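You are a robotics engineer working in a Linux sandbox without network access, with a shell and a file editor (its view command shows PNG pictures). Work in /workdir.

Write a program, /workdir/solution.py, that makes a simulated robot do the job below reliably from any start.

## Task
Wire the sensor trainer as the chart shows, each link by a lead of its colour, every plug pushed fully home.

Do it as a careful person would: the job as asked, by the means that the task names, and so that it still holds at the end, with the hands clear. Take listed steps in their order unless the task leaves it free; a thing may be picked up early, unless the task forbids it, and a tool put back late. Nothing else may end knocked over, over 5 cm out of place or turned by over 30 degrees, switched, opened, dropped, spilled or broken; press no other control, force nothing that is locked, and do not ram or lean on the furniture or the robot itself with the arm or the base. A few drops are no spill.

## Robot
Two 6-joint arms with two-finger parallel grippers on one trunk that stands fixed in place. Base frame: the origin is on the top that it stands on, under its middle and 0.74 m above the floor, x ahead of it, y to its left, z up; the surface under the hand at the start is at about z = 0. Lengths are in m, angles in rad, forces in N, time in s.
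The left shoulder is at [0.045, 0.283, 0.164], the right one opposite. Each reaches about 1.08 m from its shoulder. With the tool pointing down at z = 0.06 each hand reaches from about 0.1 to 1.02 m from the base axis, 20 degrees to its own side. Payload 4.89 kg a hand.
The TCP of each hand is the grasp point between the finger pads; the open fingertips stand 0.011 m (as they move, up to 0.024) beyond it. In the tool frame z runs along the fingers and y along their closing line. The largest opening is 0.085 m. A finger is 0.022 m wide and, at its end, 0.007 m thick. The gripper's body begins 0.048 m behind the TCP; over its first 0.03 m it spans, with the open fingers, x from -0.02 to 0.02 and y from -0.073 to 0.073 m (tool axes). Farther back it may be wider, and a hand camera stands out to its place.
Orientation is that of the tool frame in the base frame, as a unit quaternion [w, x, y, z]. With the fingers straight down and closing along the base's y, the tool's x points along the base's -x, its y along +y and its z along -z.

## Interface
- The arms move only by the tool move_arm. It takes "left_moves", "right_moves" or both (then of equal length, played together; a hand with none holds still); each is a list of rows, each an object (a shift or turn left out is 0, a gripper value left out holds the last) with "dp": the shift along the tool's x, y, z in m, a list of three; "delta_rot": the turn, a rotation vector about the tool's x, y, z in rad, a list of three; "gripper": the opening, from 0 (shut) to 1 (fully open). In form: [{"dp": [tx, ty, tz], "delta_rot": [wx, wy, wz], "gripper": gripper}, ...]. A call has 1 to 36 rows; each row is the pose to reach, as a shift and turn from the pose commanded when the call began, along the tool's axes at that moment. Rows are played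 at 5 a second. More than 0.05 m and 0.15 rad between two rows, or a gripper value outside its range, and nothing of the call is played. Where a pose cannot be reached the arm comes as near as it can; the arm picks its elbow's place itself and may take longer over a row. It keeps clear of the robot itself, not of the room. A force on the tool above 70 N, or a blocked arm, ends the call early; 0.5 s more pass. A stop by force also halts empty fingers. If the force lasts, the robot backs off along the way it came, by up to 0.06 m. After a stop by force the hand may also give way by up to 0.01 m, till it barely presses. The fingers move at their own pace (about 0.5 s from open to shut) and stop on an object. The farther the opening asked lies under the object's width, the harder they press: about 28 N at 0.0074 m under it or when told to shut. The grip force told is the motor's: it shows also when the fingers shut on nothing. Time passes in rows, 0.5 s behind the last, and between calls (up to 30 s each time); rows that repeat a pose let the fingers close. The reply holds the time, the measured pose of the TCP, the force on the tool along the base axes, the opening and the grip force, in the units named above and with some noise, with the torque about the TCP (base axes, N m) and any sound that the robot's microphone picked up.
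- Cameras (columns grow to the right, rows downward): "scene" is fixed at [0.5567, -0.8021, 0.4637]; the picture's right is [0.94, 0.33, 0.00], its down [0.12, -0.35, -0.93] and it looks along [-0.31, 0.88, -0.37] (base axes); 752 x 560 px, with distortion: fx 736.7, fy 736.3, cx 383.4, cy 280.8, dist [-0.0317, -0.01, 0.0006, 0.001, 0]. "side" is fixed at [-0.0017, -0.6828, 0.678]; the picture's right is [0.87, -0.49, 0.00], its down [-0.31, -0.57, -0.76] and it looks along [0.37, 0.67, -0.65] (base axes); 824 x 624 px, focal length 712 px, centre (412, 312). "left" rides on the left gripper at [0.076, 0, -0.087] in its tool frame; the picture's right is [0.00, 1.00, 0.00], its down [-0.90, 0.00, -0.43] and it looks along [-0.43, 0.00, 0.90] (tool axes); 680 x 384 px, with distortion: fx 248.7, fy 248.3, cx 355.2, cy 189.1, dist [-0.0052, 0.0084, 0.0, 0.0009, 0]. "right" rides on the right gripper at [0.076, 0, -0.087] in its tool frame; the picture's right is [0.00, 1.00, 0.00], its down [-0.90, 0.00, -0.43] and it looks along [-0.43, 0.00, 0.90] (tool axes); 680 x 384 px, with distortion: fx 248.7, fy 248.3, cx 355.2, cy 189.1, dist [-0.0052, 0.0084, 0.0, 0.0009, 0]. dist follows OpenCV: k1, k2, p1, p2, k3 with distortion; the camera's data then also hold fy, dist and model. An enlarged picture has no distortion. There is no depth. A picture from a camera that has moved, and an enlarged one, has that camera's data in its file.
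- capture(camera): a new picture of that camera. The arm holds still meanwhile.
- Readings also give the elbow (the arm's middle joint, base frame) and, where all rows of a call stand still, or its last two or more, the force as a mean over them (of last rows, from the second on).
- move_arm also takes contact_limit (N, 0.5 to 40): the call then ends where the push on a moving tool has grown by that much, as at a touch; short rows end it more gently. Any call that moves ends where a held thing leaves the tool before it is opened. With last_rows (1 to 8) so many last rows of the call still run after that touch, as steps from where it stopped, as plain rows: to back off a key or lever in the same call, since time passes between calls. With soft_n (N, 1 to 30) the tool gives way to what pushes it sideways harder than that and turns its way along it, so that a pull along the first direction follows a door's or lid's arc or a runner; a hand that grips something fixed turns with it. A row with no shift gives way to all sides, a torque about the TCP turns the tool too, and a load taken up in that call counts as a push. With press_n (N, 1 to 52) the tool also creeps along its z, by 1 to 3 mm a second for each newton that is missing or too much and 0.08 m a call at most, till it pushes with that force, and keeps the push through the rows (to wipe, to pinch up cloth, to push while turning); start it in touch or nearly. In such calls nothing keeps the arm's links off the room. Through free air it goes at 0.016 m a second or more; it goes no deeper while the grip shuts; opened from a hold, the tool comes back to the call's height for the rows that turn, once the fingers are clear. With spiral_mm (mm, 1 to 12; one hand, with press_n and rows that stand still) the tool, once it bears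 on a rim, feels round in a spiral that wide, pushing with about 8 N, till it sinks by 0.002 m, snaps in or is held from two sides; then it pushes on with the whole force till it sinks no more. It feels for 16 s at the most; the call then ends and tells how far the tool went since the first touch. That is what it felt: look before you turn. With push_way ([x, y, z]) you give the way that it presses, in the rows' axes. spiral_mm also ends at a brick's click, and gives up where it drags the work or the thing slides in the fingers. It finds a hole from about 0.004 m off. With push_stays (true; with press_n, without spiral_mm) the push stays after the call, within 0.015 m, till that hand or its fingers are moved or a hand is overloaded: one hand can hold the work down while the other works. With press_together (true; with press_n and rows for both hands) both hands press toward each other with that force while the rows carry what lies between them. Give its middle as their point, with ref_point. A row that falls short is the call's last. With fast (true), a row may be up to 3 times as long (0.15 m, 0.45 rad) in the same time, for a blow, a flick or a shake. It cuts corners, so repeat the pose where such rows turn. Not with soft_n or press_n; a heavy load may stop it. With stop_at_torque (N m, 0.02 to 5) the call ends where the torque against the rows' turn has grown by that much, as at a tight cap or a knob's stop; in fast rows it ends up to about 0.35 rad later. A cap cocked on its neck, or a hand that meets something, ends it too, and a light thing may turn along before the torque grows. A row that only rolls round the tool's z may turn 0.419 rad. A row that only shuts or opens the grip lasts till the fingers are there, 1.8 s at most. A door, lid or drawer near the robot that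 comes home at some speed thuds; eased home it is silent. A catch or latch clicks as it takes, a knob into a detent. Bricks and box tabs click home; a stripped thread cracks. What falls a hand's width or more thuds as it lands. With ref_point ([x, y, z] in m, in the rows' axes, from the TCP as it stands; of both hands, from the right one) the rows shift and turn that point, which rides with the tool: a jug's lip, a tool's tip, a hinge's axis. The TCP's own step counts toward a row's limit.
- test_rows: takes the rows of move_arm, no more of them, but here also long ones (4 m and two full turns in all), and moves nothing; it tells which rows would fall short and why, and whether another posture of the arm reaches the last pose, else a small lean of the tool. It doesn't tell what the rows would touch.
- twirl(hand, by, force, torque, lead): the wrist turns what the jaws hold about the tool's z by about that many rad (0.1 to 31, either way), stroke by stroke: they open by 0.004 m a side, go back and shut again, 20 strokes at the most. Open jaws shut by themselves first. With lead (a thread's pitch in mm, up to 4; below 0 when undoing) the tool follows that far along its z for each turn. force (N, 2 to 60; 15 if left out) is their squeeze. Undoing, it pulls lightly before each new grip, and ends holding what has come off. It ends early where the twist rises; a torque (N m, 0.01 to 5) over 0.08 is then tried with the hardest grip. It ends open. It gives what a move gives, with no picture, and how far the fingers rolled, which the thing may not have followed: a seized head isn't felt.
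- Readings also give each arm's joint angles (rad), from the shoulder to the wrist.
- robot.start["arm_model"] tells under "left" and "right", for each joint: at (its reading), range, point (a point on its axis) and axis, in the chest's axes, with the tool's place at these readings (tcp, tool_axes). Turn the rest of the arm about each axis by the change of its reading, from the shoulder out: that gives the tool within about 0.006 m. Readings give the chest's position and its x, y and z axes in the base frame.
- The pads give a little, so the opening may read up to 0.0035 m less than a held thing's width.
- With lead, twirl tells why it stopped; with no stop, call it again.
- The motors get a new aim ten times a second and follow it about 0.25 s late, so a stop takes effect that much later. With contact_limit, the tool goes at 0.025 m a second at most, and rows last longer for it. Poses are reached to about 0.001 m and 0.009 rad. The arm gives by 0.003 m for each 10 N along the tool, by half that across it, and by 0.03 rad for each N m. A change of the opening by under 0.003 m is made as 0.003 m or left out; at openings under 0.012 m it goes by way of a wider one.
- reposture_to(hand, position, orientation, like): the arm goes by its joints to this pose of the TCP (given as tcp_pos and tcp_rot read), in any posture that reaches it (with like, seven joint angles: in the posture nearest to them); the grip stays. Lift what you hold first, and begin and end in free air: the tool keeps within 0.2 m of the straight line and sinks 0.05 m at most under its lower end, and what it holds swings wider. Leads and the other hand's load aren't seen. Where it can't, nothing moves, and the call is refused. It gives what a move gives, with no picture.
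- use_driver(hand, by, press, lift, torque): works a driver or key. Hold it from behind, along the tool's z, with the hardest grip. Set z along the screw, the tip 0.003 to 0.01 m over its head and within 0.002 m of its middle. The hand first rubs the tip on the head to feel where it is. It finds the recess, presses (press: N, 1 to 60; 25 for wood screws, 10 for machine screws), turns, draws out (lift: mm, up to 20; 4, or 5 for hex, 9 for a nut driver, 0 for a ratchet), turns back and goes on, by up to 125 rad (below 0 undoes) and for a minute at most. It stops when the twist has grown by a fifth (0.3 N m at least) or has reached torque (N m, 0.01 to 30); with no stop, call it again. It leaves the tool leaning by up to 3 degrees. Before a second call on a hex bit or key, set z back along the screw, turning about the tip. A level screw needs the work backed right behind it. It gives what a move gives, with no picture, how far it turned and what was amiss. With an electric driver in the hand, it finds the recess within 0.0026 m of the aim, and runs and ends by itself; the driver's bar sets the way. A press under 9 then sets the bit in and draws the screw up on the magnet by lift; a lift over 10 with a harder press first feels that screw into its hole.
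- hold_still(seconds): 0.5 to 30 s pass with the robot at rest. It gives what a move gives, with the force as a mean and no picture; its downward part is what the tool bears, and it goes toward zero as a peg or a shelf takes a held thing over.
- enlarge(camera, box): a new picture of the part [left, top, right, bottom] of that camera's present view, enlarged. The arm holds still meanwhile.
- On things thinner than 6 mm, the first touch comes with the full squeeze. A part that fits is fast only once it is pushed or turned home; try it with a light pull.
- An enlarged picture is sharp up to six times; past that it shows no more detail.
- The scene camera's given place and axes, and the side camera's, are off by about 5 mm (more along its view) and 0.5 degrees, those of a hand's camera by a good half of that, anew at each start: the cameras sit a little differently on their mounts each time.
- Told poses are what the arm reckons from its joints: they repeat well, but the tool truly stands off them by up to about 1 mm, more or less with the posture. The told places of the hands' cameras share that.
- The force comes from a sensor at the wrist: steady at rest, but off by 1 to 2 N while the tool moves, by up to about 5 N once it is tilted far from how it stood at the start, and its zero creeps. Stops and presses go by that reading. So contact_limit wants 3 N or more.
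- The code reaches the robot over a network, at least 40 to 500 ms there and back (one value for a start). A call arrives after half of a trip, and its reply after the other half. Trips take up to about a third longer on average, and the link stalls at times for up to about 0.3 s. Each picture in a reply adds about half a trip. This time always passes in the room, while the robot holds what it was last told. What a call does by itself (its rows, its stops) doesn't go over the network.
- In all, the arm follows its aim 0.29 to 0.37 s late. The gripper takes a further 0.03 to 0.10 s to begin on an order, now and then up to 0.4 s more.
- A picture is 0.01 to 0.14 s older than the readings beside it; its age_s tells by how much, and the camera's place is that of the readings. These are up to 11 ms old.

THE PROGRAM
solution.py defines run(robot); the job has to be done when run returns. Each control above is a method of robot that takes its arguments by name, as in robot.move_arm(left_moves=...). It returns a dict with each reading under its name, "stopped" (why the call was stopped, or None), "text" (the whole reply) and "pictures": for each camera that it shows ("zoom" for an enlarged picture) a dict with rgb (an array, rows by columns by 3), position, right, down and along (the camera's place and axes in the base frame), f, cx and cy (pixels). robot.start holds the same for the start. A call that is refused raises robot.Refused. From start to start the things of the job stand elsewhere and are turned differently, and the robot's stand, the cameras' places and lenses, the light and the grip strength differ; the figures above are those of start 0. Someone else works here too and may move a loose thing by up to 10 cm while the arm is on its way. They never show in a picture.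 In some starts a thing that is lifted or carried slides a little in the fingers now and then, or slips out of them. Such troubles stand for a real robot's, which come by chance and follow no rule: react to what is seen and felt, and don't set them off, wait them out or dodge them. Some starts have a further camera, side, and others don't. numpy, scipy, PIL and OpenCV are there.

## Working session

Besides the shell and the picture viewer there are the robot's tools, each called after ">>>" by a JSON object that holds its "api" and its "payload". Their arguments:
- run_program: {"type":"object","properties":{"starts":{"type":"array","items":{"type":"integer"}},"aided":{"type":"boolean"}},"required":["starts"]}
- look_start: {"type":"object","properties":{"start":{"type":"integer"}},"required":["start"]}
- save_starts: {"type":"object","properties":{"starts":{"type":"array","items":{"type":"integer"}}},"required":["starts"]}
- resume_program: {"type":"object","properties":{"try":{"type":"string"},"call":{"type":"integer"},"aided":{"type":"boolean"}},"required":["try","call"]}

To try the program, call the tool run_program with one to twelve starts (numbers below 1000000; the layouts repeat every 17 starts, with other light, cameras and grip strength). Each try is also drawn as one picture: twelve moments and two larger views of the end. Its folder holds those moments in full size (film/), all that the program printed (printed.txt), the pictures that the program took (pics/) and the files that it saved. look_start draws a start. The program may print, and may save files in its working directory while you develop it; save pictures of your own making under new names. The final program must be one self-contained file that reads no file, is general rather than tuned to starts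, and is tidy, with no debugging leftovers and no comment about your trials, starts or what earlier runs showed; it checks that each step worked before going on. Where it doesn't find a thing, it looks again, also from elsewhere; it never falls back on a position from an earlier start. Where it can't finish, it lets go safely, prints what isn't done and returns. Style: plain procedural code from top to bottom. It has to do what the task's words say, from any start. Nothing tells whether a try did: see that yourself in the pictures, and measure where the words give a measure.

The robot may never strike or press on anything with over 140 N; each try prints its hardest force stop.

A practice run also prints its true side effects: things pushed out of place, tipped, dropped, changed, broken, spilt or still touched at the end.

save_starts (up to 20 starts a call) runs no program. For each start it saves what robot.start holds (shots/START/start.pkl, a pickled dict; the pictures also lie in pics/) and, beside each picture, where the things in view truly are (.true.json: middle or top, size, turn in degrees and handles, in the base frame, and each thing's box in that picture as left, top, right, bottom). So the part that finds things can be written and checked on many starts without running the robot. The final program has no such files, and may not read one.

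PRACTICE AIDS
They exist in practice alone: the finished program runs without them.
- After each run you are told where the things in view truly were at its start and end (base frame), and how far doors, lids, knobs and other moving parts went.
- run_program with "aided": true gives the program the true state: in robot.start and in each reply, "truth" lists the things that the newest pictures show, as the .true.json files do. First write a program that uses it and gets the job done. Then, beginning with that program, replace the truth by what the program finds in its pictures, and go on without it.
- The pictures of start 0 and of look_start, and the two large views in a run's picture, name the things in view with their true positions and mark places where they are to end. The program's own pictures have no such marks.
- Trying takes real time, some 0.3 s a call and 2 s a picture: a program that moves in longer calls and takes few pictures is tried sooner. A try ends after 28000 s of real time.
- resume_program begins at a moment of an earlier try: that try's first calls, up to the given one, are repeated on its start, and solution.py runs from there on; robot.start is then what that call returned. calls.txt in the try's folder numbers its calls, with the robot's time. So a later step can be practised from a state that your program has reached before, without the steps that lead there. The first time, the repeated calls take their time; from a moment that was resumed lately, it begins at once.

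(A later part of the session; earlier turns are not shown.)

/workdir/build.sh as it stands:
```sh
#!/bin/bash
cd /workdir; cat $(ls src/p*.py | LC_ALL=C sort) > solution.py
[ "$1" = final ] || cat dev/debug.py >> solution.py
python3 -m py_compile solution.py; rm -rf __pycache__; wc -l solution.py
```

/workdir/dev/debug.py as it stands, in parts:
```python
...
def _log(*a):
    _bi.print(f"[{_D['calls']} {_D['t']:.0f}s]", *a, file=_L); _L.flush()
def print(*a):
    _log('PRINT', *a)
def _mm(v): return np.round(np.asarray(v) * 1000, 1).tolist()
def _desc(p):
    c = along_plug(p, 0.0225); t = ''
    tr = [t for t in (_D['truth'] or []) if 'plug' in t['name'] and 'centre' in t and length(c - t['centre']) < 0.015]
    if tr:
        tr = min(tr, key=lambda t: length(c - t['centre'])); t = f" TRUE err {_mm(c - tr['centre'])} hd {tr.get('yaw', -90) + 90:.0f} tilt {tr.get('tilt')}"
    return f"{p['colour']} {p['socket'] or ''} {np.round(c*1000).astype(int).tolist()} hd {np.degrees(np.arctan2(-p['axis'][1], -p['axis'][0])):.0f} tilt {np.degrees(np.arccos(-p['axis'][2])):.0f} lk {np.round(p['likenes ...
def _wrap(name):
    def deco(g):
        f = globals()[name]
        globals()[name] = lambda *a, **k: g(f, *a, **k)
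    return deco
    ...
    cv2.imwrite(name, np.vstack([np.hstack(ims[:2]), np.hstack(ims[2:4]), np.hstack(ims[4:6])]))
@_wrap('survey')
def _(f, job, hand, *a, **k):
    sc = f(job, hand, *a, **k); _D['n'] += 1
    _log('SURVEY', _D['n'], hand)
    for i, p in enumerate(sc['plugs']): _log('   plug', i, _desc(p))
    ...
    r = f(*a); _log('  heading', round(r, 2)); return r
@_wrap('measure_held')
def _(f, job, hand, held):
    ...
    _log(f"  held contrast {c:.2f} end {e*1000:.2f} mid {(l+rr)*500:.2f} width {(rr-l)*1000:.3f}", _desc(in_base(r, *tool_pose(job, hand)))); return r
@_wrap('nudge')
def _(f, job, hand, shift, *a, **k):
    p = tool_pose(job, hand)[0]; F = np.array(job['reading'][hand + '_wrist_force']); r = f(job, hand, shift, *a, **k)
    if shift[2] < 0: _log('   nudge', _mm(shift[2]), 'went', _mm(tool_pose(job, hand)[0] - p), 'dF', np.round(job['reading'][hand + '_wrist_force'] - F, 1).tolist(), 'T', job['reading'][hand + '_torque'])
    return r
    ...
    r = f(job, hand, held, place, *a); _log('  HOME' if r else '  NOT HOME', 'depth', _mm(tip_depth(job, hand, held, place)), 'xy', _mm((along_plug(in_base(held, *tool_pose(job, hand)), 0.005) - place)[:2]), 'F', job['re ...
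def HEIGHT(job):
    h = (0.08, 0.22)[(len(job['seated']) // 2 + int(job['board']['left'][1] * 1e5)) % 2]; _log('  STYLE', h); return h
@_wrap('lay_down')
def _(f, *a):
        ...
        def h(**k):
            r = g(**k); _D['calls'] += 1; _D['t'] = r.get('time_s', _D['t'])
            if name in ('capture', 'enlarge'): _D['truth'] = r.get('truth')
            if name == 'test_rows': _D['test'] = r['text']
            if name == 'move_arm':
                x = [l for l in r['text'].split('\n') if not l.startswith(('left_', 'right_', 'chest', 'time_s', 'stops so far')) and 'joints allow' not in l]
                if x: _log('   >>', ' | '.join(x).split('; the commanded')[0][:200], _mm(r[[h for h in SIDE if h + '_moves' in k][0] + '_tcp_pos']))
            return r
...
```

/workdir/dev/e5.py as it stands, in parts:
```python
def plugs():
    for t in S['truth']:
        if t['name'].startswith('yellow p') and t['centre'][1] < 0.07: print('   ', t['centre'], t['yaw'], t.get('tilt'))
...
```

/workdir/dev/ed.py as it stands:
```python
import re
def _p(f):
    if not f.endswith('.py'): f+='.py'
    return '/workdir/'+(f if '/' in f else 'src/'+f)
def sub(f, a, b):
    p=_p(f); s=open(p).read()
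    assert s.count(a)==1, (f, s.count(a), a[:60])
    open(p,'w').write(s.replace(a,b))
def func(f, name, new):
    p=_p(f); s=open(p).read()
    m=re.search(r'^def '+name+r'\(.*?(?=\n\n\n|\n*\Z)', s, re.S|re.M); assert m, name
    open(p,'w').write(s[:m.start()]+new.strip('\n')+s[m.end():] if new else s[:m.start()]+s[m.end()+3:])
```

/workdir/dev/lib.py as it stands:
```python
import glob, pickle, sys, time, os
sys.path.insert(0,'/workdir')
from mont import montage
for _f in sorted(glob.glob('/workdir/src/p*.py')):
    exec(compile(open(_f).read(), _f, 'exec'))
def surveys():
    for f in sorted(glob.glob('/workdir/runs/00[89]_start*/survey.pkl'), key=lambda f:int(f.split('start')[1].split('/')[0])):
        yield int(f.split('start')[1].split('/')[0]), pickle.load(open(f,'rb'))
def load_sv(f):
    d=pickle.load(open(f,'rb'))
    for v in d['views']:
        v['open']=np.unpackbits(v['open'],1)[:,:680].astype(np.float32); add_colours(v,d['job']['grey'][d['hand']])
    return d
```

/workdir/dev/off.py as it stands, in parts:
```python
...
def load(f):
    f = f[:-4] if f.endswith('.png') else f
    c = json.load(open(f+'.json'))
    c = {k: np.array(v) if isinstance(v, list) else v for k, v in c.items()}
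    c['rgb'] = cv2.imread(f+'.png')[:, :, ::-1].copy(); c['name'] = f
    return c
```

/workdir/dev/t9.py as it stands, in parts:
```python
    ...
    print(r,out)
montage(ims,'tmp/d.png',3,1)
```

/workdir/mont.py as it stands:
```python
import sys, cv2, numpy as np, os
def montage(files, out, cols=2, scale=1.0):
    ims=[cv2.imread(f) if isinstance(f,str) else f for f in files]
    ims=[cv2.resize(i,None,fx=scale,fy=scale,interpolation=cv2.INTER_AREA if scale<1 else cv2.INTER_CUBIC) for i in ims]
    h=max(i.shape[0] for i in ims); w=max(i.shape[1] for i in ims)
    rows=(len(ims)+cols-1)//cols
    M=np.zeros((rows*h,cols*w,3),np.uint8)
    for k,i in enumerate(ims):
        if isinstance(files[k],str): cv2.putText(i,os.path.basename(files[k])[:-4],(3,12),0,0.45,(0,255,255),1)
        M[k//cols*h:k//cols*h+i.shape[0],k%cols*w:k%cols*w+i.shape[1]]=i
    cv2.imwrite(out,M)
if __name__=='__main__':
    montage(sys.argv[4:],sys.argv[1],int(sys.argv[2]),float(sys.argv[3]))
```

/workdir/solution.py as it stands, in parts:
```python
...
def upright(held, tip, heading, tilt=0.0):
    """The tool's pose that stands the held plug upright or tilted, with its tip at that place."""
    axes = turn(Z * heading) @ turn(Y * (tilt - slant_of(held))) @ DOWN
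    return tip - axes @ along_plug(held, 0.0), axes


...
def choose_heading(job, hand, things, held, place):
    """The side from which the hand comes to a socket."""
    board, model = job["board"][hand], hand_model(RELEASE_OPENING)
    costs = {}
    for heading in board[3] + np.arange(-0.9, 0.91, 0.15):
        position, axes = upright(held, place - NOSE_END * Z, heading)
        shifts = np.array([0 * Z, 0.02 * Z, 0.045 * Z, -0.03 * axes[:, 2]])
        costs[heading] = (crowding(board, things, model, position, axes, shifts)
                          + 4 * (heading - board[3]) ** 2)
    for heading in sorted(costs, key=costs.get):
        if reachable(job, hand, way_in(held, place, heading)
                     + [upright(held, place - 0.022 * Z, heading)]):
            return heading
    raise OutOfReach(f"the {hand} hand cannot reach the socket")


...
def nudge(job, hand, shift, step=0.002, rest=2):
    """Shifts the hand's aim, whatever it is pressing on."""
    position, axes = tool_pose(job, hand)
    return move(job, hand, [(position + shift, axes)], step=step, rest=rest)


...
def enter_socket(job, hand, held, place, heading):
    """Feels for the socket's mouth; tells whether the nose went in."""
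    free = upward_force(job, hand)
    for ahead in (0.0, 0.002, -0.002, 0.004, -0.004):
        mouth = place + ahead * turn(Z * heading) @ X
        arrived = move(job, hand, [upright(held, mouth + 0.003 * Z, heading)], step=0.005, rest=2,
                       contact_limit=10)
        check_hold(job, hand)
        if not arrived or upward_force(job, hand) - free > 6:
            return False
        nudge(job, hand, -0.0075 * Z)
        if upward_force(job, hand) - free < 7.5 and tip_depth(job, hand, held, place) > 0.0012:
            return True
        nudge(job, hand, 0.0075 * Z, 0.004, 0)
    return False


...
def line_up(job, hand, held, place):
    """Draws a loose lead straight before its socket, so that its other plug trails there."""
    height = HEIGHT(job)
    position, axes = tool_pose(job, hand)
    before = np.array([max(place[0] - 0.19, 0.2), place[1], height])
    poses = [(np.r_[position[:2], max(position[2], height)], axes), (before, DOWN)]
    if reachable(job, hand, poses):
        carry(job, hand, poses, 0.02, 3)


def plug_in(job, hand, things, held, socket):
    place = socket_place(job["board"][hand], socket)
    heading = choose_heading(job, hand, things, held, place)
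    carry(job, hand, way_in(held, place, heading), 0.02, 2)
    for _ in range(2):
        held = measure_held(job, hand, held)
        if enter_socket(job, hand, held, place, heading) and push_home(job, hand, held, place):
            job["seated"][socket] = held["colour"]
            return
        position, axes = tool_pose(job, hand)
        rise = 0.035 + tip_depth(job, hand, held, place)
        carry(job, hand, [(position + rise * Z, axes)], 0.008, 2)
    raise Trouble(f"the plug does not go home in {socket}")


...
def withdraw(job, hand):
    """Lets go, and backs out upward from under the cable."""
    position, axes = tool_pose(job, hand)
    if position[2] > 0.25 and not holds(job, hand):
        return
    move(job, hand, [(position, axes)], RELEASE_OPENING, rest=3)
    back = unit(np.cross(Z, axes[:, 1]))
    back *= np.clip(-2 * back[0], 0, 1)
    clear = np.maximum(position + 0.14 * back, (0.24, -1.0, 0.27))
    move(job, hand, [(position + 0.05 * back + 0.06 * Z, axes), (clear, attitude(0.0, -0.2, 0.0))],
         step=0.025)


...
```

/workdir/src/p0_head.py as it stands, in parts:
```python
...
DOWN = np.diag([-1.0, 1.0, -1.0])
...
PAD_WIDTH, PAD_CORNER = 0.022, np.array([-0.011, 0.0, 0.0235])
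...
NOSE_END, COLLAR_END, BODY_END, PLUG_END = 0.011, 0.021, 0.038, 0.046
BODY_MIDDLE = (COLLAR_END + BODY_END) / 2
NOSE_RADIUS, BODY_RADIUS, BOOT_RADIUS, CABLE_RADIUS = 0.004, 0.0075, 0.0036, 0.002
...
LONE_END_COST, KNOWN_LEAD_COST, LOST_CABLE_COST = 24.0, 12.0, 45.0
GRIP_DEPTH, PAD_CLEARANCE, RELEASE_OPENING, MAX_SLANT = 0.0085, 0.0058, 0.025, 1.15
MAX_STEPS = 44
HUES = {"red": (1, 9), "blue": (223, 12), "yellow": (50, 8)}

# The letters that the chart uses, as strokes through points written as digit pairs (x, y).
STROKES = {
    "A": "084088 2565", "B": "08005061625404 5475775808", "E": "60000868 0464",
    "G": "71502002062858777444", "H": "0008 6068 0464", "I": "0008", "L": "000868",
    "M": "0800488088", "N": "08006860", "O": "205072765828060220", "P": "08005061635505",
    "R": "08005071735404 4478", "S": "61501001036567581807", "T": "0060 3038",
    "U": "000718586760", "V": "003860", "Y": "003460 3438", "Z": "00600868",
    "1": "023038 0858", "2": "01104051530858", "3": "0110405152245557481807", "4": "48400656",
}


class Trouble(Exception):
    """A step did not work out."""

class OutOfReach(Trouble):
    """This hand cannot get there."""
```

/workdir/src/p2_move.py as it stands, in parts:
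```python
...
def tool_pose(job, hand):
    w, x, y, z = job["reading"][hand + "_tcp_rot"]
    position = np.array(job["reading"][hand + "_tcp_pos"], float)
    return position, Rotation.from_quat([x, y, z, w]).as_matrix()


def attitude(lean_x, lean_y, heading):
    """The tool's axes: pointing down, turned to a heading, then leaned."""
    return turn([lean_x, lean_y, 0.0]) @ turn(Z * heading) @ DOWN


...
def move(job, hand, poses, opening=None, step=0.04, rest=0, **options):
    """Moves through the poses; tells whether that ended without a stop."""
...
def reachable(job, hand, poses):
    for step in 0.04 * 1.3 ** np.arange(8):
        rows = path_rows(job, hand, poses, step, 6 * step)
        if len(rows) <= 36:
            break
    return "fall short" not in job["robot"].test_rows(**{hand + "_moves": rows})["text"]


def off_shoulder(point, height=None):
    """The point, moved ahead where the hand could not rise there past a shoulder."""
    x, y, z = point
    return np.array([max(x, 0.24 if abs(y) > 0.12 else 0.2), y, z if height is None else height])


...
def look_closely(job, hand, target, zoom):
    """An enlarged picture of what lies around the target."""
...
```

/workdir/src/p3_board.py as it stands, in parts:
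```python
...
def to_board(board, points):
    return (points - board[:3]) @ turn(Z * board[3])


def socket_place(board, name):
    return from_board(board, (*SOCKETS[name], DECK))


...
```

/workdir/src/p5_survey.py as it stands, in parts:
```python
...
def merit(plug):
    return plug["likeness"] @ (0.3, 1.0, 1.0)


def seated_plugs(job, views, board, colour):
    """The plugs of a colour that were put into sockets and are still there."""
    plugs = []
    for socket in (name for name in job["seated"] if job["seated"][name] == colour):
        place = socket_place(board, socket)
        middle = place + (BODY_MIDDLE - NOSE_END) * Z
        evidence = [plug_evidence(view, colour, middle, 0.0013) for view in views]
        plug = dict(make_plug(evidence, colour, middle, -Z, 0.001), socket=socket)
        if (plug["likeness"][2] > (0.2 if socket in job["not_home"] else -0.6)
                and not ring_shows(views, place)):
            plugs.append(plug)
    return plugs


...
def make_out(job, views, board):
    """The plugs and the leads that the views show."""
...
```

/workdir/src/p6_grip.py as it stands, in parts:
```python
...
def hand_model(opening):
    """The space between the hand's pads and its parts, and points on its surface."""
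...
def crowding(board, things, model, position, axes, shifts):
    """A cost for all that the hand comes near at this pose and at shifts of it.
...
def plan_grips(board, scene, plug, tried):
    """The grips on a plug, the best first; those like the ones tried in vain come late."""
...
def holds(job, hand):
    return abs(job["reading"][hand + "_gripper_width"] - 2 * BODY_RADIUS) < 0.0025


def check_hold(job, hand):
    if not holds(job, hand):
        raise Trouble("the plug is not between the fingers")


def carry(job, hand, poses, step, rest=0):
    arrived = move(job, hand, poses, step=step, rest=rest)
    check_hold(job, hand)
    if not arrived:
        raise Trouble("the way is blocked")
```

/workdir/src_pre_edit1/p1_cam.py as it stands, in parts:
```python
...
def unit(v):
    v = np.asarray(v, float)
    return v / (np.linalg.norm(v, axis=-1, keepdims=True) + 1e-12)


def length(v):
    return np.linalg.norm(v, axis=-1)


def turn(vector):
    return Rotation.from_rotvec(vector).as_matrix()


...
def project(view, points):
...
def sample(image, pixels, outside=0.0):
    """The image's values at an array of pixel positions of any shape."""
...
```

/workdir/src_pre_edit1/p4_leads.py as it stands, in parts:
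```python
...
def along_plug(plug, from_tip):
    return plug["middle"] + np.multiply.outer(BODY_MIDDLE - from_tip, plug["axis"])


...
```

```bash
cd /workdir && cat > src/p7_insert.py <<'E'
# ---------------------------------------------------------------- the plug in the hand

def in_base(held, position, axes):
    return dict(held, middle=position + axes @ held["middle"], axis=axes @ held["axis"])


def slant_of(held):
    return np.arctan2(held["axis"][0], held["axis"][2])


def upright(held, tip, heading, tilt=0.0):
    """The tool's pose that stands the held plug upright or tilted, with its tip at that place."""
    axes = turn(Z * heading) @ turn(Y * (tilt - slant_of(held))) @ DOWN
    return tip - axes @ along_plug(held, 0.0), axes


def slid(held, slips):
    """The held plug after each slip, a row of (aside, toward the tip, toward the camera, tilt)."""
    slant = slant_of(held) + slips[..., 3:]
    ways = np.array([Y, held["axis"], np.cross(Y, held["axis"])])
    return dict(held, middle=held["middle"] + slips[..., :3] @ ways,
                axis=np.sin(slant) * X + np.cos(slant) * Z)


def held_outline(plugs, eye):
    """Points on the edges of a stack of held plugs, grouped as the maps of edge_maps are."""
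    outward = np.cross(Y, plugs["axis"])[:, None]

    def points(from_tip, aside, out):
        from_tip, aside, out = (v.reshape(-1, 1) for v in np.broadcast_arrays(from_tip, aside, out))
        return (plugs["middle"][:, None] + (BODY_MIDDLE - from_tip) * plugs["axis"][:, None]
                + aside * Y + out * outward)

    angles = np.linspace(-1.25, 1.25, 21)
    arc = BODY_RADIUS * np.sin(angles), BODY_RADIUS * np.cos(angles)
    flank = np.linspace(0.003, NOSE_END - 0.002, 10)
    end = points(0.0, np.linspace(-0.0018, 0.0018, 10), 0.0)
    end += 0.003 * np.sign(((end - eye) * plugs["axis"][:, None]).sum(2, keepdims=True)) * outward
    return [points(flank, -NOSE_RADIUS, 0.0), points(flank, NOSE_RADIUS, 0.0), end,
            points(NOSE_END + np.linspace(0.0005, 0.0035, 5), [[-BODY_RADIUS], [BODY_RADIUS]], 0.0),
            points([[NOSE_END], [BODY_END]], *arc), points(COLLAR_END, *arc)]


def edge_maps(rgb):
    """Edges like the nose's two flanks and end, the collar's flanks, rims and a colour's border."""
    image = rgb.astype(np.float32)
    level = cv2.GaussianBlur(image.mean(2), (0, 0), 4)[..., None] + 10
    across, down = (ndimage.gaussian_filter(image, (1.2, 1.2, 0), order) / level
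                    for order in ((0, 1, 0), (1, 0, 0)))
    edges = np.maximum([-across.mean(2), across.mean(2), -down.mean(2), np.abs(across).mean(2),
                        np.abs(down).mean(2), np.ptp(down, axis=2)], 0)
    return [edge / (cv2.dilate(edge, np.ones((7, 7))) + 0.05) for edge in edges]


def fit_held(view, held):
    """The held plug's pose that best fits the edges of a view given in the tool frame."""
    edges, dice = edge_maps(view["rgb"]), np.random.default_rng(0)
    slips = dice.normal(size=(20000, 4)) * (0.001, 0.004, 0.002, 0.3)
    slips *= dice.uniform(0.3, 1.3, (20000, 1))
    for blur in (4.0, 3.0, 2.5, 2.0, 1.5, 1.2, 1.0):
        score = sum(sample(cv2.GaussianBlur(edge, (0, 0), blur), project(view, part)).sum(1)
                    for edge, part in zip(edges, held_outline(slid(held, slips), view["eye"])))
        best = slips[np.argsort(np.abs(slips[:, 2]) * DEPTH_PRIOR / blur - score)[:60]]
        slips = np.repeat(best, 50, 0)
        slips += dice.normal(size=slips.shape) * blur * (5e-5, 1e-4, 3e-4, 0.012)
    return slid(held, best[0])


def measure_held(job, hand, held):
    position, axes = tool_pose(job, hand)
    view = look_closely(job, hand, position + axes @ along_plug(held, BODY_END / 2), 3.8)
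    view.update(eye=(view["eye"] - position) @ axes, axes=axes.T @ view["axes"])
    return fit_held(view, held)


def check_seat(held):
    """Makes sure that the plug sits in the fingers so that it can go all the way home."""
    spare = (along_plug(held, NOSE_END) - PAD_CORNER - PAD_WIDTH * X) @ held["axis"]
    if spare < 0.001 or not MIN_SLANT < slant_of(held) < MAX_SLANT:
        raise Trouble("the plug has to be gripped anew")


# ---------------------------------------------------------------- plugging in

def near_socket(held, place, heading, *spots):
    """Upright poses with the tip at each spot: so far beyond the socket, and so far above it."""
    ahead = turn(Z * heading) @ X
    return [upright(held, place + beyond * ahead + above * Z, heading) for beyond, above in spots]


def choose_heading(job, hand, things, held, place):
    """The side from which the hand comes to a socket."""
    board, model = job["board"][hand], hand_model(RELEASE_OPENING)
    costs = {}
    for heading in board[3] + np.arange(-0.9, 0.91, 0.15):
        poses = near_socket(held, place, heading, (0.0, -NOSE_END), (0.0, 0.01), *SWEEPS[0])
        shifts = np.array([position for position, _ in poses]) - poses[0][0]
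        costs[heading] = (crowding(board, things, model, *poses[0], shifts)
                          + 4 * (heading - board[3]) ** 2)
    for heading in sorted(costs, key=costs.get):
        poses = near_socket(held, place, heading, *WAY_IN, *SWEEPS[0], (0.0, -2 * NOSE_END))
        if reachable(job, hand, poses):
            return heading
    raise OutOfReach(f"the {hand} hand cannot reach the socket")


def nudge(job, hand, shift, step=0.002, rest=2):
    """Shifts the hand's aim, whatever it is pressing on."""
    position, axes = tool_pose(job, hand)
    return move(job, hand, [(position + shift, axes)], step=step, rest=rest)


def tip_depth(job, hand, held, place):
    return place[2] - along_plug(in_base(held, *tool_pose(job, hand)), 0.0)[2]


def upward_force(job, hand):
    return job["reading"][hand + "_wrist_force"][2]


def enter_socket(job, hand, held, place, heading, free_force):
    """Feels for the socket's mouth; tells whether the nose went in."""
    for beyond in (0.0, 0.002, -0.002, 0.004, -0.004):
        arrived = move(job, hand, near_socket(held, place, heading, (beyond, SKIM)), step=0.005,
                       rest=2, contact_limit=10)
        check_hold(job, hand)
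        if not arrived or upward_force(job, hand) - free_force > 6:
            return False
        nudge(job, hand, -0.007 * Z)
        if upward_force(job, hand) - free_force < 7.5 and tip_depth(job, hand, held, place) > 0.002:
            return True
        nudge(job, hand, 0.007 * Z, 0.004, 0)
    return False


def push_home(job, hand, held, place):
    """Pushes the entered plug down firmly, eases off, and tells whether it snapped home."""
    aim = tool_pose(job, hand)[0]
    for stroke in (NOSE_END + 0.007 - tip_depth(job, hand, held, place), 0.004):
        aim -= stroke * Z
        arrived = nudge(job, hand, -stroke * Z)
        home = ("snap" in job["reading"]["text"]
                and tip_depth(job, hand, held, place) > NOSE_END - 0.0025)
        if home or not arrived:
            break
    if arrived:
        nudge(job, hand, tool_pose(job, hand)[0] - aim - 0.001 * Z, 0.004, 1)
    return home


def line_up(job, hand, place):
    """Draws a loose lead straight before its socket, so that its other plug trails there."""
    position, axes = tool_pose(job, hand)
    poses = [(np.r_[position[:2], max(position[2], CARRY_HEIGHT)], axes),
             (off_shoulder(place - 0.19 * X, CARRY_HEIGHT), attitude(0.0, 0.15, 0.0))]
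    if reachable(job, hand, poses):
        carry(job, hand, poses, 0.02, 3)


def plug_in(job, hand, things, held, socket):
    """Brushes cables off the socket with the plug's nose, then pushes the plug home."""
    place = socket_place(job["board"][hand], socket)
    heading = choose_heading(job, hand, things, held, place)
    carry(job, hand, near_socket(held, place, heading, *WAY_IN), 0.02, 2)
    for sweep in SWEEPS:
        held.update(measure_held(job, hand, held))
        check_seat(held)
        free_force = upward_force(job, hand)
        move(job, hand, near_socket(held, place, heading, *sweep), step=0.005, contact_limit=8)
        job["seated"][socket] = held["colour"]
        job["not_home"].add(socket)
        if (enter_socket(job, hand, held, place, heading, free_force)
                and push_home(job, hand, held, place)):
            job["not_home"].remove(socket)
            return
        position, axes = tool_pose(job, hand)
        rise = HOVER + tip_depth(job, hand, held, place)
        carry(job, hand, [(position + rise * Z, axes)], 0.008, 2)
        del job["seated"][socket]
    raise Trouble(f"the plug does not go home in {socket}")


def lay_down(job, hand, things, held, anchor):
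    """Lays the held plug flat on a clear spot before the trainer, its cable toward the anchor."""
    board, choices = job["board"][hand], []
    tilt = min(np.pi / 2, slant_of(held) + 0.65)
    for distance, heading in itertools.product((0.15, 0.175, 0.2), np.arange(-1.0, 1.01, 0.1)):
        ahead = turn(Z * heading) @ X
        spot = np.r_[anchor[:2], board[2] + 0.012] - distance * ahead
        gap = np.min(length(spot + BODY_MIDDLE * ahead - things[:, :3]), initial=0.04)
        cost = 0.3 * to_board(board, spot)[0] - gap + max(abs(spot[1]) - 0.33, 0)
        choices.append((cost, *upright(held, spot, heading, tilt)))
    position, axes = tool_pose(job, hand)
    position[2] = max(position[2], 0.1)
    poses = [(position, axes), (np.r_[min(position[0], board[0] - 0.09), position[1:]], axes)]
    for _, position, axes in sorted(choices, key=lambda choice: choice[0])[:24]:
        if reachable(job, hand, poses + [(position + 0.07 * Z, axes), (position, axes)]):
            poses.append((position + 0.07 * Z, axes))
            break
    move(job, hand, poses, step=0.02)
    position, axes = tool_pose(job, hand)
    position[2] += tip_depth(job, hand, held, board) + 0.012
    move(job, hand, [(position, axes)], step=0.005, contact_limit=6)


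def withdraw(job, hand):
    """Lets go, and backs out upward from under the cable."""
    position, axes = tool_pose(job, hand)
    if position[2] > 0.25 and not holds(job, hand):
        return
    move(job, hand, [(position, axes)], RELEASE_OPENING, rest=3)
    back = unit(np.cross(Z, axes[:, 1]))
    back *= np.clip(-2 * back[0], 0, 1)
    clear = position + 0.05 * back + 0.06 * Z
    move(job, hand, [(clear, axes), (off_shoulder(clear), axes),
                     (off_shoulder(position + 0.14 * back, 0.27), attitude(0.0, -0.2, 0.0))],
         step=0.025)


E
cat > tmp/edit2.py <<'E'
import sys; sys.path.insert(0,'dev')
from ed import *
H='p0_head'
sub(H,'''GRIP_DEPTH, PAD_CLEARANCE, RELEASE_OPENING, MAX_SLANT = 0.0085, 0.0058, 0.025, 1.15
MAX_STEPS = 44
''','')
sub(H,'''"yellow": (50, 8)}
''','''"yellow": (50, 8)}

# How a plug is gripped; its slant is the angle between it and the fingers.
GRIP_DEPTH, PAD_CLEARANCE, RELEASE_OPENING = 0.0085, 0.0058, 0.025
MIN_SLANT, MAX_SLANT = 0.4, 1.15
DEPTH_PRIOR = 4000

# The ways of a plug's tip at a socket, as (beyond it, above it).
CARRY_HEIGHT, HOVER, SKIM = 0.08, 0.04, 0.0025
WAY_IN = (-0.065, HOVER), (-0.035, HOVER)
SWEEP_AWAY = (-0.035, HOVER), (-0.035, SKIM), (0.016, SKIM)
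SWEEP_NEARER = (0.017, HOVER), (0.017, SKIM), (-0.025, SKIM)
SWEEPS = SWEEP_AWAY, SWEEP_NEARER, SWEEP_AWAY
MAX_STEPS = 44
''')
D='dev/debug'
s=open('dev/debug.py').read()
s=s.replace('along_plug(p, 0.0225)','along_plug(p, 0.0235)')
s=s.replace('''@_wrap('survey')
def _(f, job, hand, *a, **k):
    sc = f(job, hand, *a, **k); _D['n'] += 1
''','''@_wrap('make_out')
def _(f, job, views, board):
    sc = f(job, views, board); _D['n'] += 1; hand = job['hand']; sc['views'] = views
''')
a=s.index("@_wrap('measure_held')"); b=s.index("@_wrap('nudge')")
s=s[:a]+'''@_wrap('fit_held')
def _(f, view, held):
    _D['view'] = view; return f(view, held)
@_wrap('measure_held')
def _(f, job, hand, held):
    r = f(job, hand, held)
    _pk.dump({'view': _D['view'], 'held': {k: held[k] for k in ('middle', 'axis', 'colour')}, 'fit': r, 'pose': tool_pose(job, hand), 'truth': _D['truth'], 'board': job['board'][hand], 'hand': hand}, open(f"held{_D['calls']:04d}.pkl", 'wb'))
    _log("  held slip", _mm((r['middle'] - held['middle']) @ np.array([Y, held['axis'], np.cross(Y, held['axis'])]).T), round(np.degrees(slant_of(r) - slant_of(held)), 1), 'slant', round(slant_of(r), 2), _desc(in_base(r, *tool_pose(job, hand)))); return r
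'''+s[b:]
a=s.index("def HEIGHT(job)"); b=s.index("@_wrap('lay_down')")
s=s[:a]+'''@_wrap('unplug')
def _(f, *a):
    _log('  UNPLUG', a[-1]); return f(*a)
@_wrap('connect')
def _(f, *a):
    _log('CONNECT', a[-1]); return f(*a)
'''+s[b:]
open('dev/debug.py','w').write(s)
E
python3 tmp/edit2.py; ./build.sh
cat > dev/t6.py <<'E'
import sys; sys.path.insert(0,'dev')
import lib
from lib import *
pat=sys.argv[1]
if len(sys.argv)>2: exec(sys.argv[2], lib.__dict__)
rows=[];ims=[]
for f in sorted(glob.glob(f'runs/{pat}/held*.pkl')):
    d=pickle.load(open(f,'rb')); view=d['view']; position,axes=d['pose']; held=d['held']
    if 'fit' not in d: view=dict(view, eye=(view["eye"] - position) @ axes, axes=axes.T @ view["axes"])
    t=time.time(); h=fit_held(view,held); t=time.time()-t
    b=np.r_[(h['middle']-held['middle'])@np.array([Y,held['axis'],np.cross(Y,held['axis'])]).T, slant_of(h)-slant_of(held)]
    im = (255*(view['rgb'][..., ::-1]/255.)**.7).astype(np.uint8).copy(); sc=[]
    for e,part in zip(edge_maps(view['rgb']),held_outline(slid(held,b[None]),view['eye'])):
        sc.append(sample(cv2.GaussianBlur(e,(0,0),1),project(view,part[0])).mean())
        for q in project(view, part[0]): cv2.circle(im, tuple(int(x) for x in q.round()), 1, (0, 255, 0), -1)
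    im=im[:,220:460].copy()
    p=in_base(h,*d['pose']); c=along_plug(p,0.0235)
    tr=[t for t in d['truth'] or [] if 'plug' in t['name'] and 'centre' in t and length(c-t['centre'])<.015]
    e=(c-tr[0]['centre'])*1000 if tr else np.zeros(3)*np.nan; tt=tr[0].get('tilt',0) if tr else np.nan
    e0=(along_plug(in_base(d['held'],*d['pose']),0.0235)-tr[0]['centre'])*1000 if tr else e
    tilt=np.degrees(np.arccos(-p['axis'][2])); rows.append(np.r_[b[:3]*1000,np.degrees(b[3]),sum(sc),e,tilt-tt,e0])
    if abs(b[2])>.002 or abs(b[3])>.07 or abs(tilt-tt)>3 or sum(sc)<1.8:
        print(f[9:],np.round(rows[-1],1).tolist(),tt); cv2.putText(im,f[14:-4],(3,15),0,.5,(0,255,255)); ims.append(im)
rows=np.array(rows); print(len(rows),t); np.set_printoptions(suppress=True,linewidth=150); print(np.round(np.nanpercentile(rows,[2,16,50,84,98],axis=0),1))
if ims: montage(ims[:12],'tmp/d.png',6,1)
E
python3 dev/t6.py '012*'
```

```text
1482 solution.py
start10/held0326.pkl [0.8, -1.2, -0.0, 4.6, 2.4, 0.6, 0.2, 0.8, 0.5, 1.1, -0.6, -0.4] 4
start6/held0399.pkl [0.7, -0.6, 0.0, 7.5, 2.5, -1.7, 0.2, 0.0, 6.4, -0.8, -0.4, -0.6] 1
start8/held0445.pkl [-1.4, -0.0, -0.1, 20.9, 2.7, -4.3, -1.3, 2.2, -1.9, -2.5, 0.4, 1.8] 23
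start8/held0460.pkl [-0.5, 5.8, -0.0, -53.3, 2.0, -0.1, -1.4, -9.4, 6.1, -5.0, -1.6, -6.0] 47
start9/held0236.pkl [-0.3, -3.4, 0.0, -13.4, 2.3, -0.1, -0.2, -1.3, 10.3, -1.3, 0.5, -4.8] 3
113 0.738494873046875
[[-1.7 -2.4 -0.  -3.6  2.3 -2.2 -1.6 -0.2 -1.5 -2.3 -1.1 -4.9]
 [-0.9 -1.2 -0.  -0.8  2.6 -1.1 -1.   0.6 -0.8 -1.1 -0.6 -0.3]
 [-0.1 -0.4  0.   0.3  2.8 -0.4 -0.   1.  -0.2 -0.3 -0.1  0.5]
 [ 0.8  0.5  0.   1.4  2.9  0.2  0.8  1.6  0.5  0.3  0.4  1.8]
 [ 1.5  1.1  0.1  4.2  3.1  1.   1.3  2.4  6.2  1.   0.8  2.7]]
```

View /workdir/tmp/d.png

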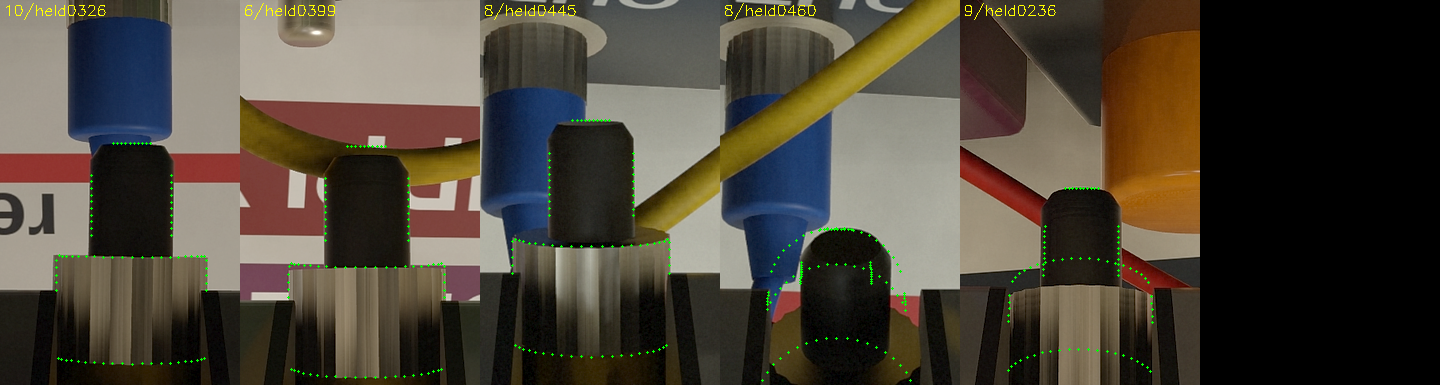

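```bash
cd /workdir && sed -i 's/0\.0235)/0.023)/g' dev/t6.py dev/debug.py && (python3 dev/t6.py '012*' 'DEPTH_PRIOR=1200' > tmp/a.txt & python3 dev/t6.py '012*' 'DEPTH_PRIOR=600' > tmp/b.txt; wait; cat tmp/a.txt tmp/b.txt)
```

```text
start2/held0151.pkl [0.1, 0.2, 2.1, -2.9, 3.0, -1.8, 0.5, 0.7, 0.9, -0.1, 0.4, 0.9] 2
start6/held0399.pkl [0.7, -0.6, 0.0, 7.1, 2.5, -1.7, 0.2, -0.4, 6.0, -0.8, -0.4, -1.1] 1
start8/held0445.pkl [-1.4, 0.2, -1.1, 21.2, 2.8, -3.5, -1.1, 1.5, -1.7, -2.5, 0.4, 1.3] 23
start8/held0460.pkl [-0.5, 5.9, -0.0, -53.4, 2.0, 0.3, -1.3, -9.8, 6.2, -5.0, -1.6, -6.5] 47
start9/held0236.pkl [-0.2, -3.4, 0.0, -13.4, 2.3, -0.0, -0.2, -1.8, 10.4, -1.3, 0.5, -5.3] 3
113 0.6341116428375244
[[-1.7 -2.4 -0.1 -3.7  2.3 -2.4 -1.6 -0.6 -1.4 -2.3 -1.1 -5.4]
 [-0.9 -1.2 -0.  -0.9  2.6 -1.2 -1.1  0.1 -0.8 -1.1 -0.6 -0.8]
 [-0.1 -0.4  0.   0.2  2.8 -0.5 -0.   0.6 -0.3 -0.3 -0.1  0. ]
 [ 0.9  0.4  0.2  1.2  2.9  0.2  0.8  1.1  0.5  0.3  0.4  1.3]
 [ 1.5  1.1  1.2  3.   3.1  1.   1.4  1.9  6.   1.   0.8  2.2]]
start2/held0151.pkl [0.1, -0.2, 3.3, -3.4, 3.1, -3.0, 0.4, 1.1, 1.4, -0.1, 0.4, 0.9] 2
start5/held0126.pkl [-0.1, -0.5, 2.2, -2.6, 2.8, -1.1, 0.2, 0.5, 0.7, 0.8, 0.3, 0.0] 2
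start6/held0399.pkl [0.7, -0.6, 0.0, 7.0, 2.5, -1.7, 0.2, -0.4, 5.9, -0.8, -0.4, -1.1] 1
start7/held0242.pkl [-1.5, -1.3, 2.1, -2.8, 2.8, -1.6, -1.6, 1.4, 1.0, -0.3, 0.3, 0.0] 2
start8/held0123.pkl [0.6, -0.8, 2.7, -1.2, 3.0, -2.8, 0.3, 1.1, 0.5, -0.2, -0.4, 0.3] 1
start8/held0326.pkl [-1.0, -1.6, 3.3, -0.6, 2.9, -4.0, -1.8, 1.6, -0.3, -1.3, 0.1, 0.0] 1
start8/held0445.pkl [-1.4, 0.4, -1.7, 21.7, 2.8, -3.0, -1.0, 1.3, -1.2, -2.5, 0.4, 1.3] 23
start8/held0460.pkl [-0.5, 5.9, 0.1, -53.4, 2.0, 0.2, -1.3, -9.7, 6.2, -5.0, -1.6, -6.5] 47
start9/held0236.pkl [-0.2, -3.5, 0.1, -13.1, 2.3, -0.1, -0.1, -1.7, 10.0, -1.3, 0.5, -5.3] 3
start9/held0316.pkl [0.3, -1.2, 2.2, -0.0, 3.0, -2.2, 0.8, 0.5, -0.9, 0.0, 0.4, -0.6] 1
113 0.61623215675354
[[-1.7 -2.5 -0.1 -3.7  2.3 -3.  -1.8 -0.6 -1.5 -2.3 -1.1 -5.4]
 [-0.9 -1.3  0.  -1.3  2.7 -1.9 -1.1  0.3 -0.9 -1.1 -0.6 -0.8]
 [-0.1 -0.5  0.4 -0.2  2.8 -1.   0.   0.7 -0.3 -0.3 -0.1  0. ]
 [ 0.9  0.3  1.3  1.   2.9  0.   0.8  1.2  0.8  0.3  0.4  1.3]
 [ 1.5  1.1  2.6  2.8  3.1  0.9  1.4  2.   6.   1.   0.8  2.2]]
```

```bash
cd /workdir && sed -i 's/^DEPTH_PRIOR = 4000/DEPTH_PRIOR = 2500/' src/p0_head.py && ./build.sh && cat > dev/t7.py <<'E'
import sys; sys.path.insert(0,'dev')
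from lib import *
for a in sys.argv[1:]:
    r,n=a.split(':'); d=load_sv(f'runs/{r}/sv{int(n):02d}.pkl'); job=d['job']; job.setdefault('not_home',set()); job.setdefault('made',[])
    board=job['board'][d['hand']]; t=time.time(); sc=make_out(job,d['views'],board)
    ix = lambda p: [i for i, q in enumerate(sc['plugs']) if q is p][0]
    print(a,len(sc['plugs']),'plugs; min merit',round(min(merit(p) for p in sc['plugs'] if not p['socket']),2), [(ix(l['ends'][0]), ix(l['ends'][1]), round(float(l['cost']))) for l in sc['leads']], round(time.time()-t),'s')
    for l in sc['leads']:
        if len(l['sockets'])==1:
            p=l['ends'][1]; t=time.time(); g=plan_grips(board,sc,p,[])
            print('  ',np.round(p['middle'],3),np.round(p['axis'],2),[(x['choice'],round(float(x['cost']),1)) for x in g[:2]],round(time.time()-t,1))
E
python3 dev/t7.py 012_start1:7 012_start2:5 012_start0:1 > tmp/a.txt & python3 dev/t7.py 012_start6:13 012_start8:14 012_start3:2; wait; cat tmp/a.txt
```

```text
1482 solution.py
012_start6:13 12 plugs; min merit 1.15 [(0, 1, 10), (4, 5, 25), (2, 3, 7), (10, 11, 10), (8, 9, 15), (6, 7, 5)] 23 s
   [0.33  0.087 0.009] [-0.97  0.22 -0.03] [((1.0, 0.0, 0.023, 0.002), 3.7), ((1.0, 0.17, 0.023, -0.002), 5.0)] 0.2
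012_start8:14 12 plugs; min merit 1.06 [(0, 1, 10), (4, 5, 28), (2, 3, 6), (10, 11, 6), (8, 9, 17), (6, 7, 10)] 39 s
   [0.354 0.209 0.009] [-0.95 -0.32 -0.08] [((1.0, 0.0, 0.021, 0.0), 4.5), ((1.0, 0.0, 0.023, 0.002), 4.5)] 0.2
012_start3:2 12 plugs; min merit 0.88 [(0, 1, 13), (3, 4, 6), (2, 5, 30), (9, 10, 6), (8, 11, 11), (6, 7, 6)] 18 s
   [ 0.358 -0.229  0.021] [-0.8   0.14 -0.59] [((0.8, 0.0, 0.027, 0.0), 0.0), ((0.8, 0.17, 0.027, 0.0), 0.1)] 0.2
012_start1:7 12 plugs; min merit 0.97 [(0, 1, 8), (4, 5, 7), (2, 3, 9), (10, 11, 6), (8, 9, 11), (6, 7, 6)] 19 s
   [0.283 0.007 0.008] [-0.87  0.49 -0.01] [((1.0, 0.0, 0.027, 0.0), 3.4), ((1.0, 0.0, 0.021, 0.0), 4.3)] 0.1
012_start2:5 11 plugs; min merit 0.9 [(0, 1, 7), (3, 4, 8), (2, 5, 9), (8, 9, 8), (6, 7, 9)] 16 s
   [ 0.384 -0.094  0.02 ] [-0.69 -0.43 -0.59] [((1.0, 0.6, 0.023, -0.002), 2.6), ((0.8, 0.35, 0.027, 0.0), 2.8)] 0.5
012_start0:1 12 plugs; min merit 0.79 [(0, 1, 10), (3, 5, 6), (2, 4, 7), (9, 11, 12), (7, 10, 9), (6, 8, 7)] 21 s
```

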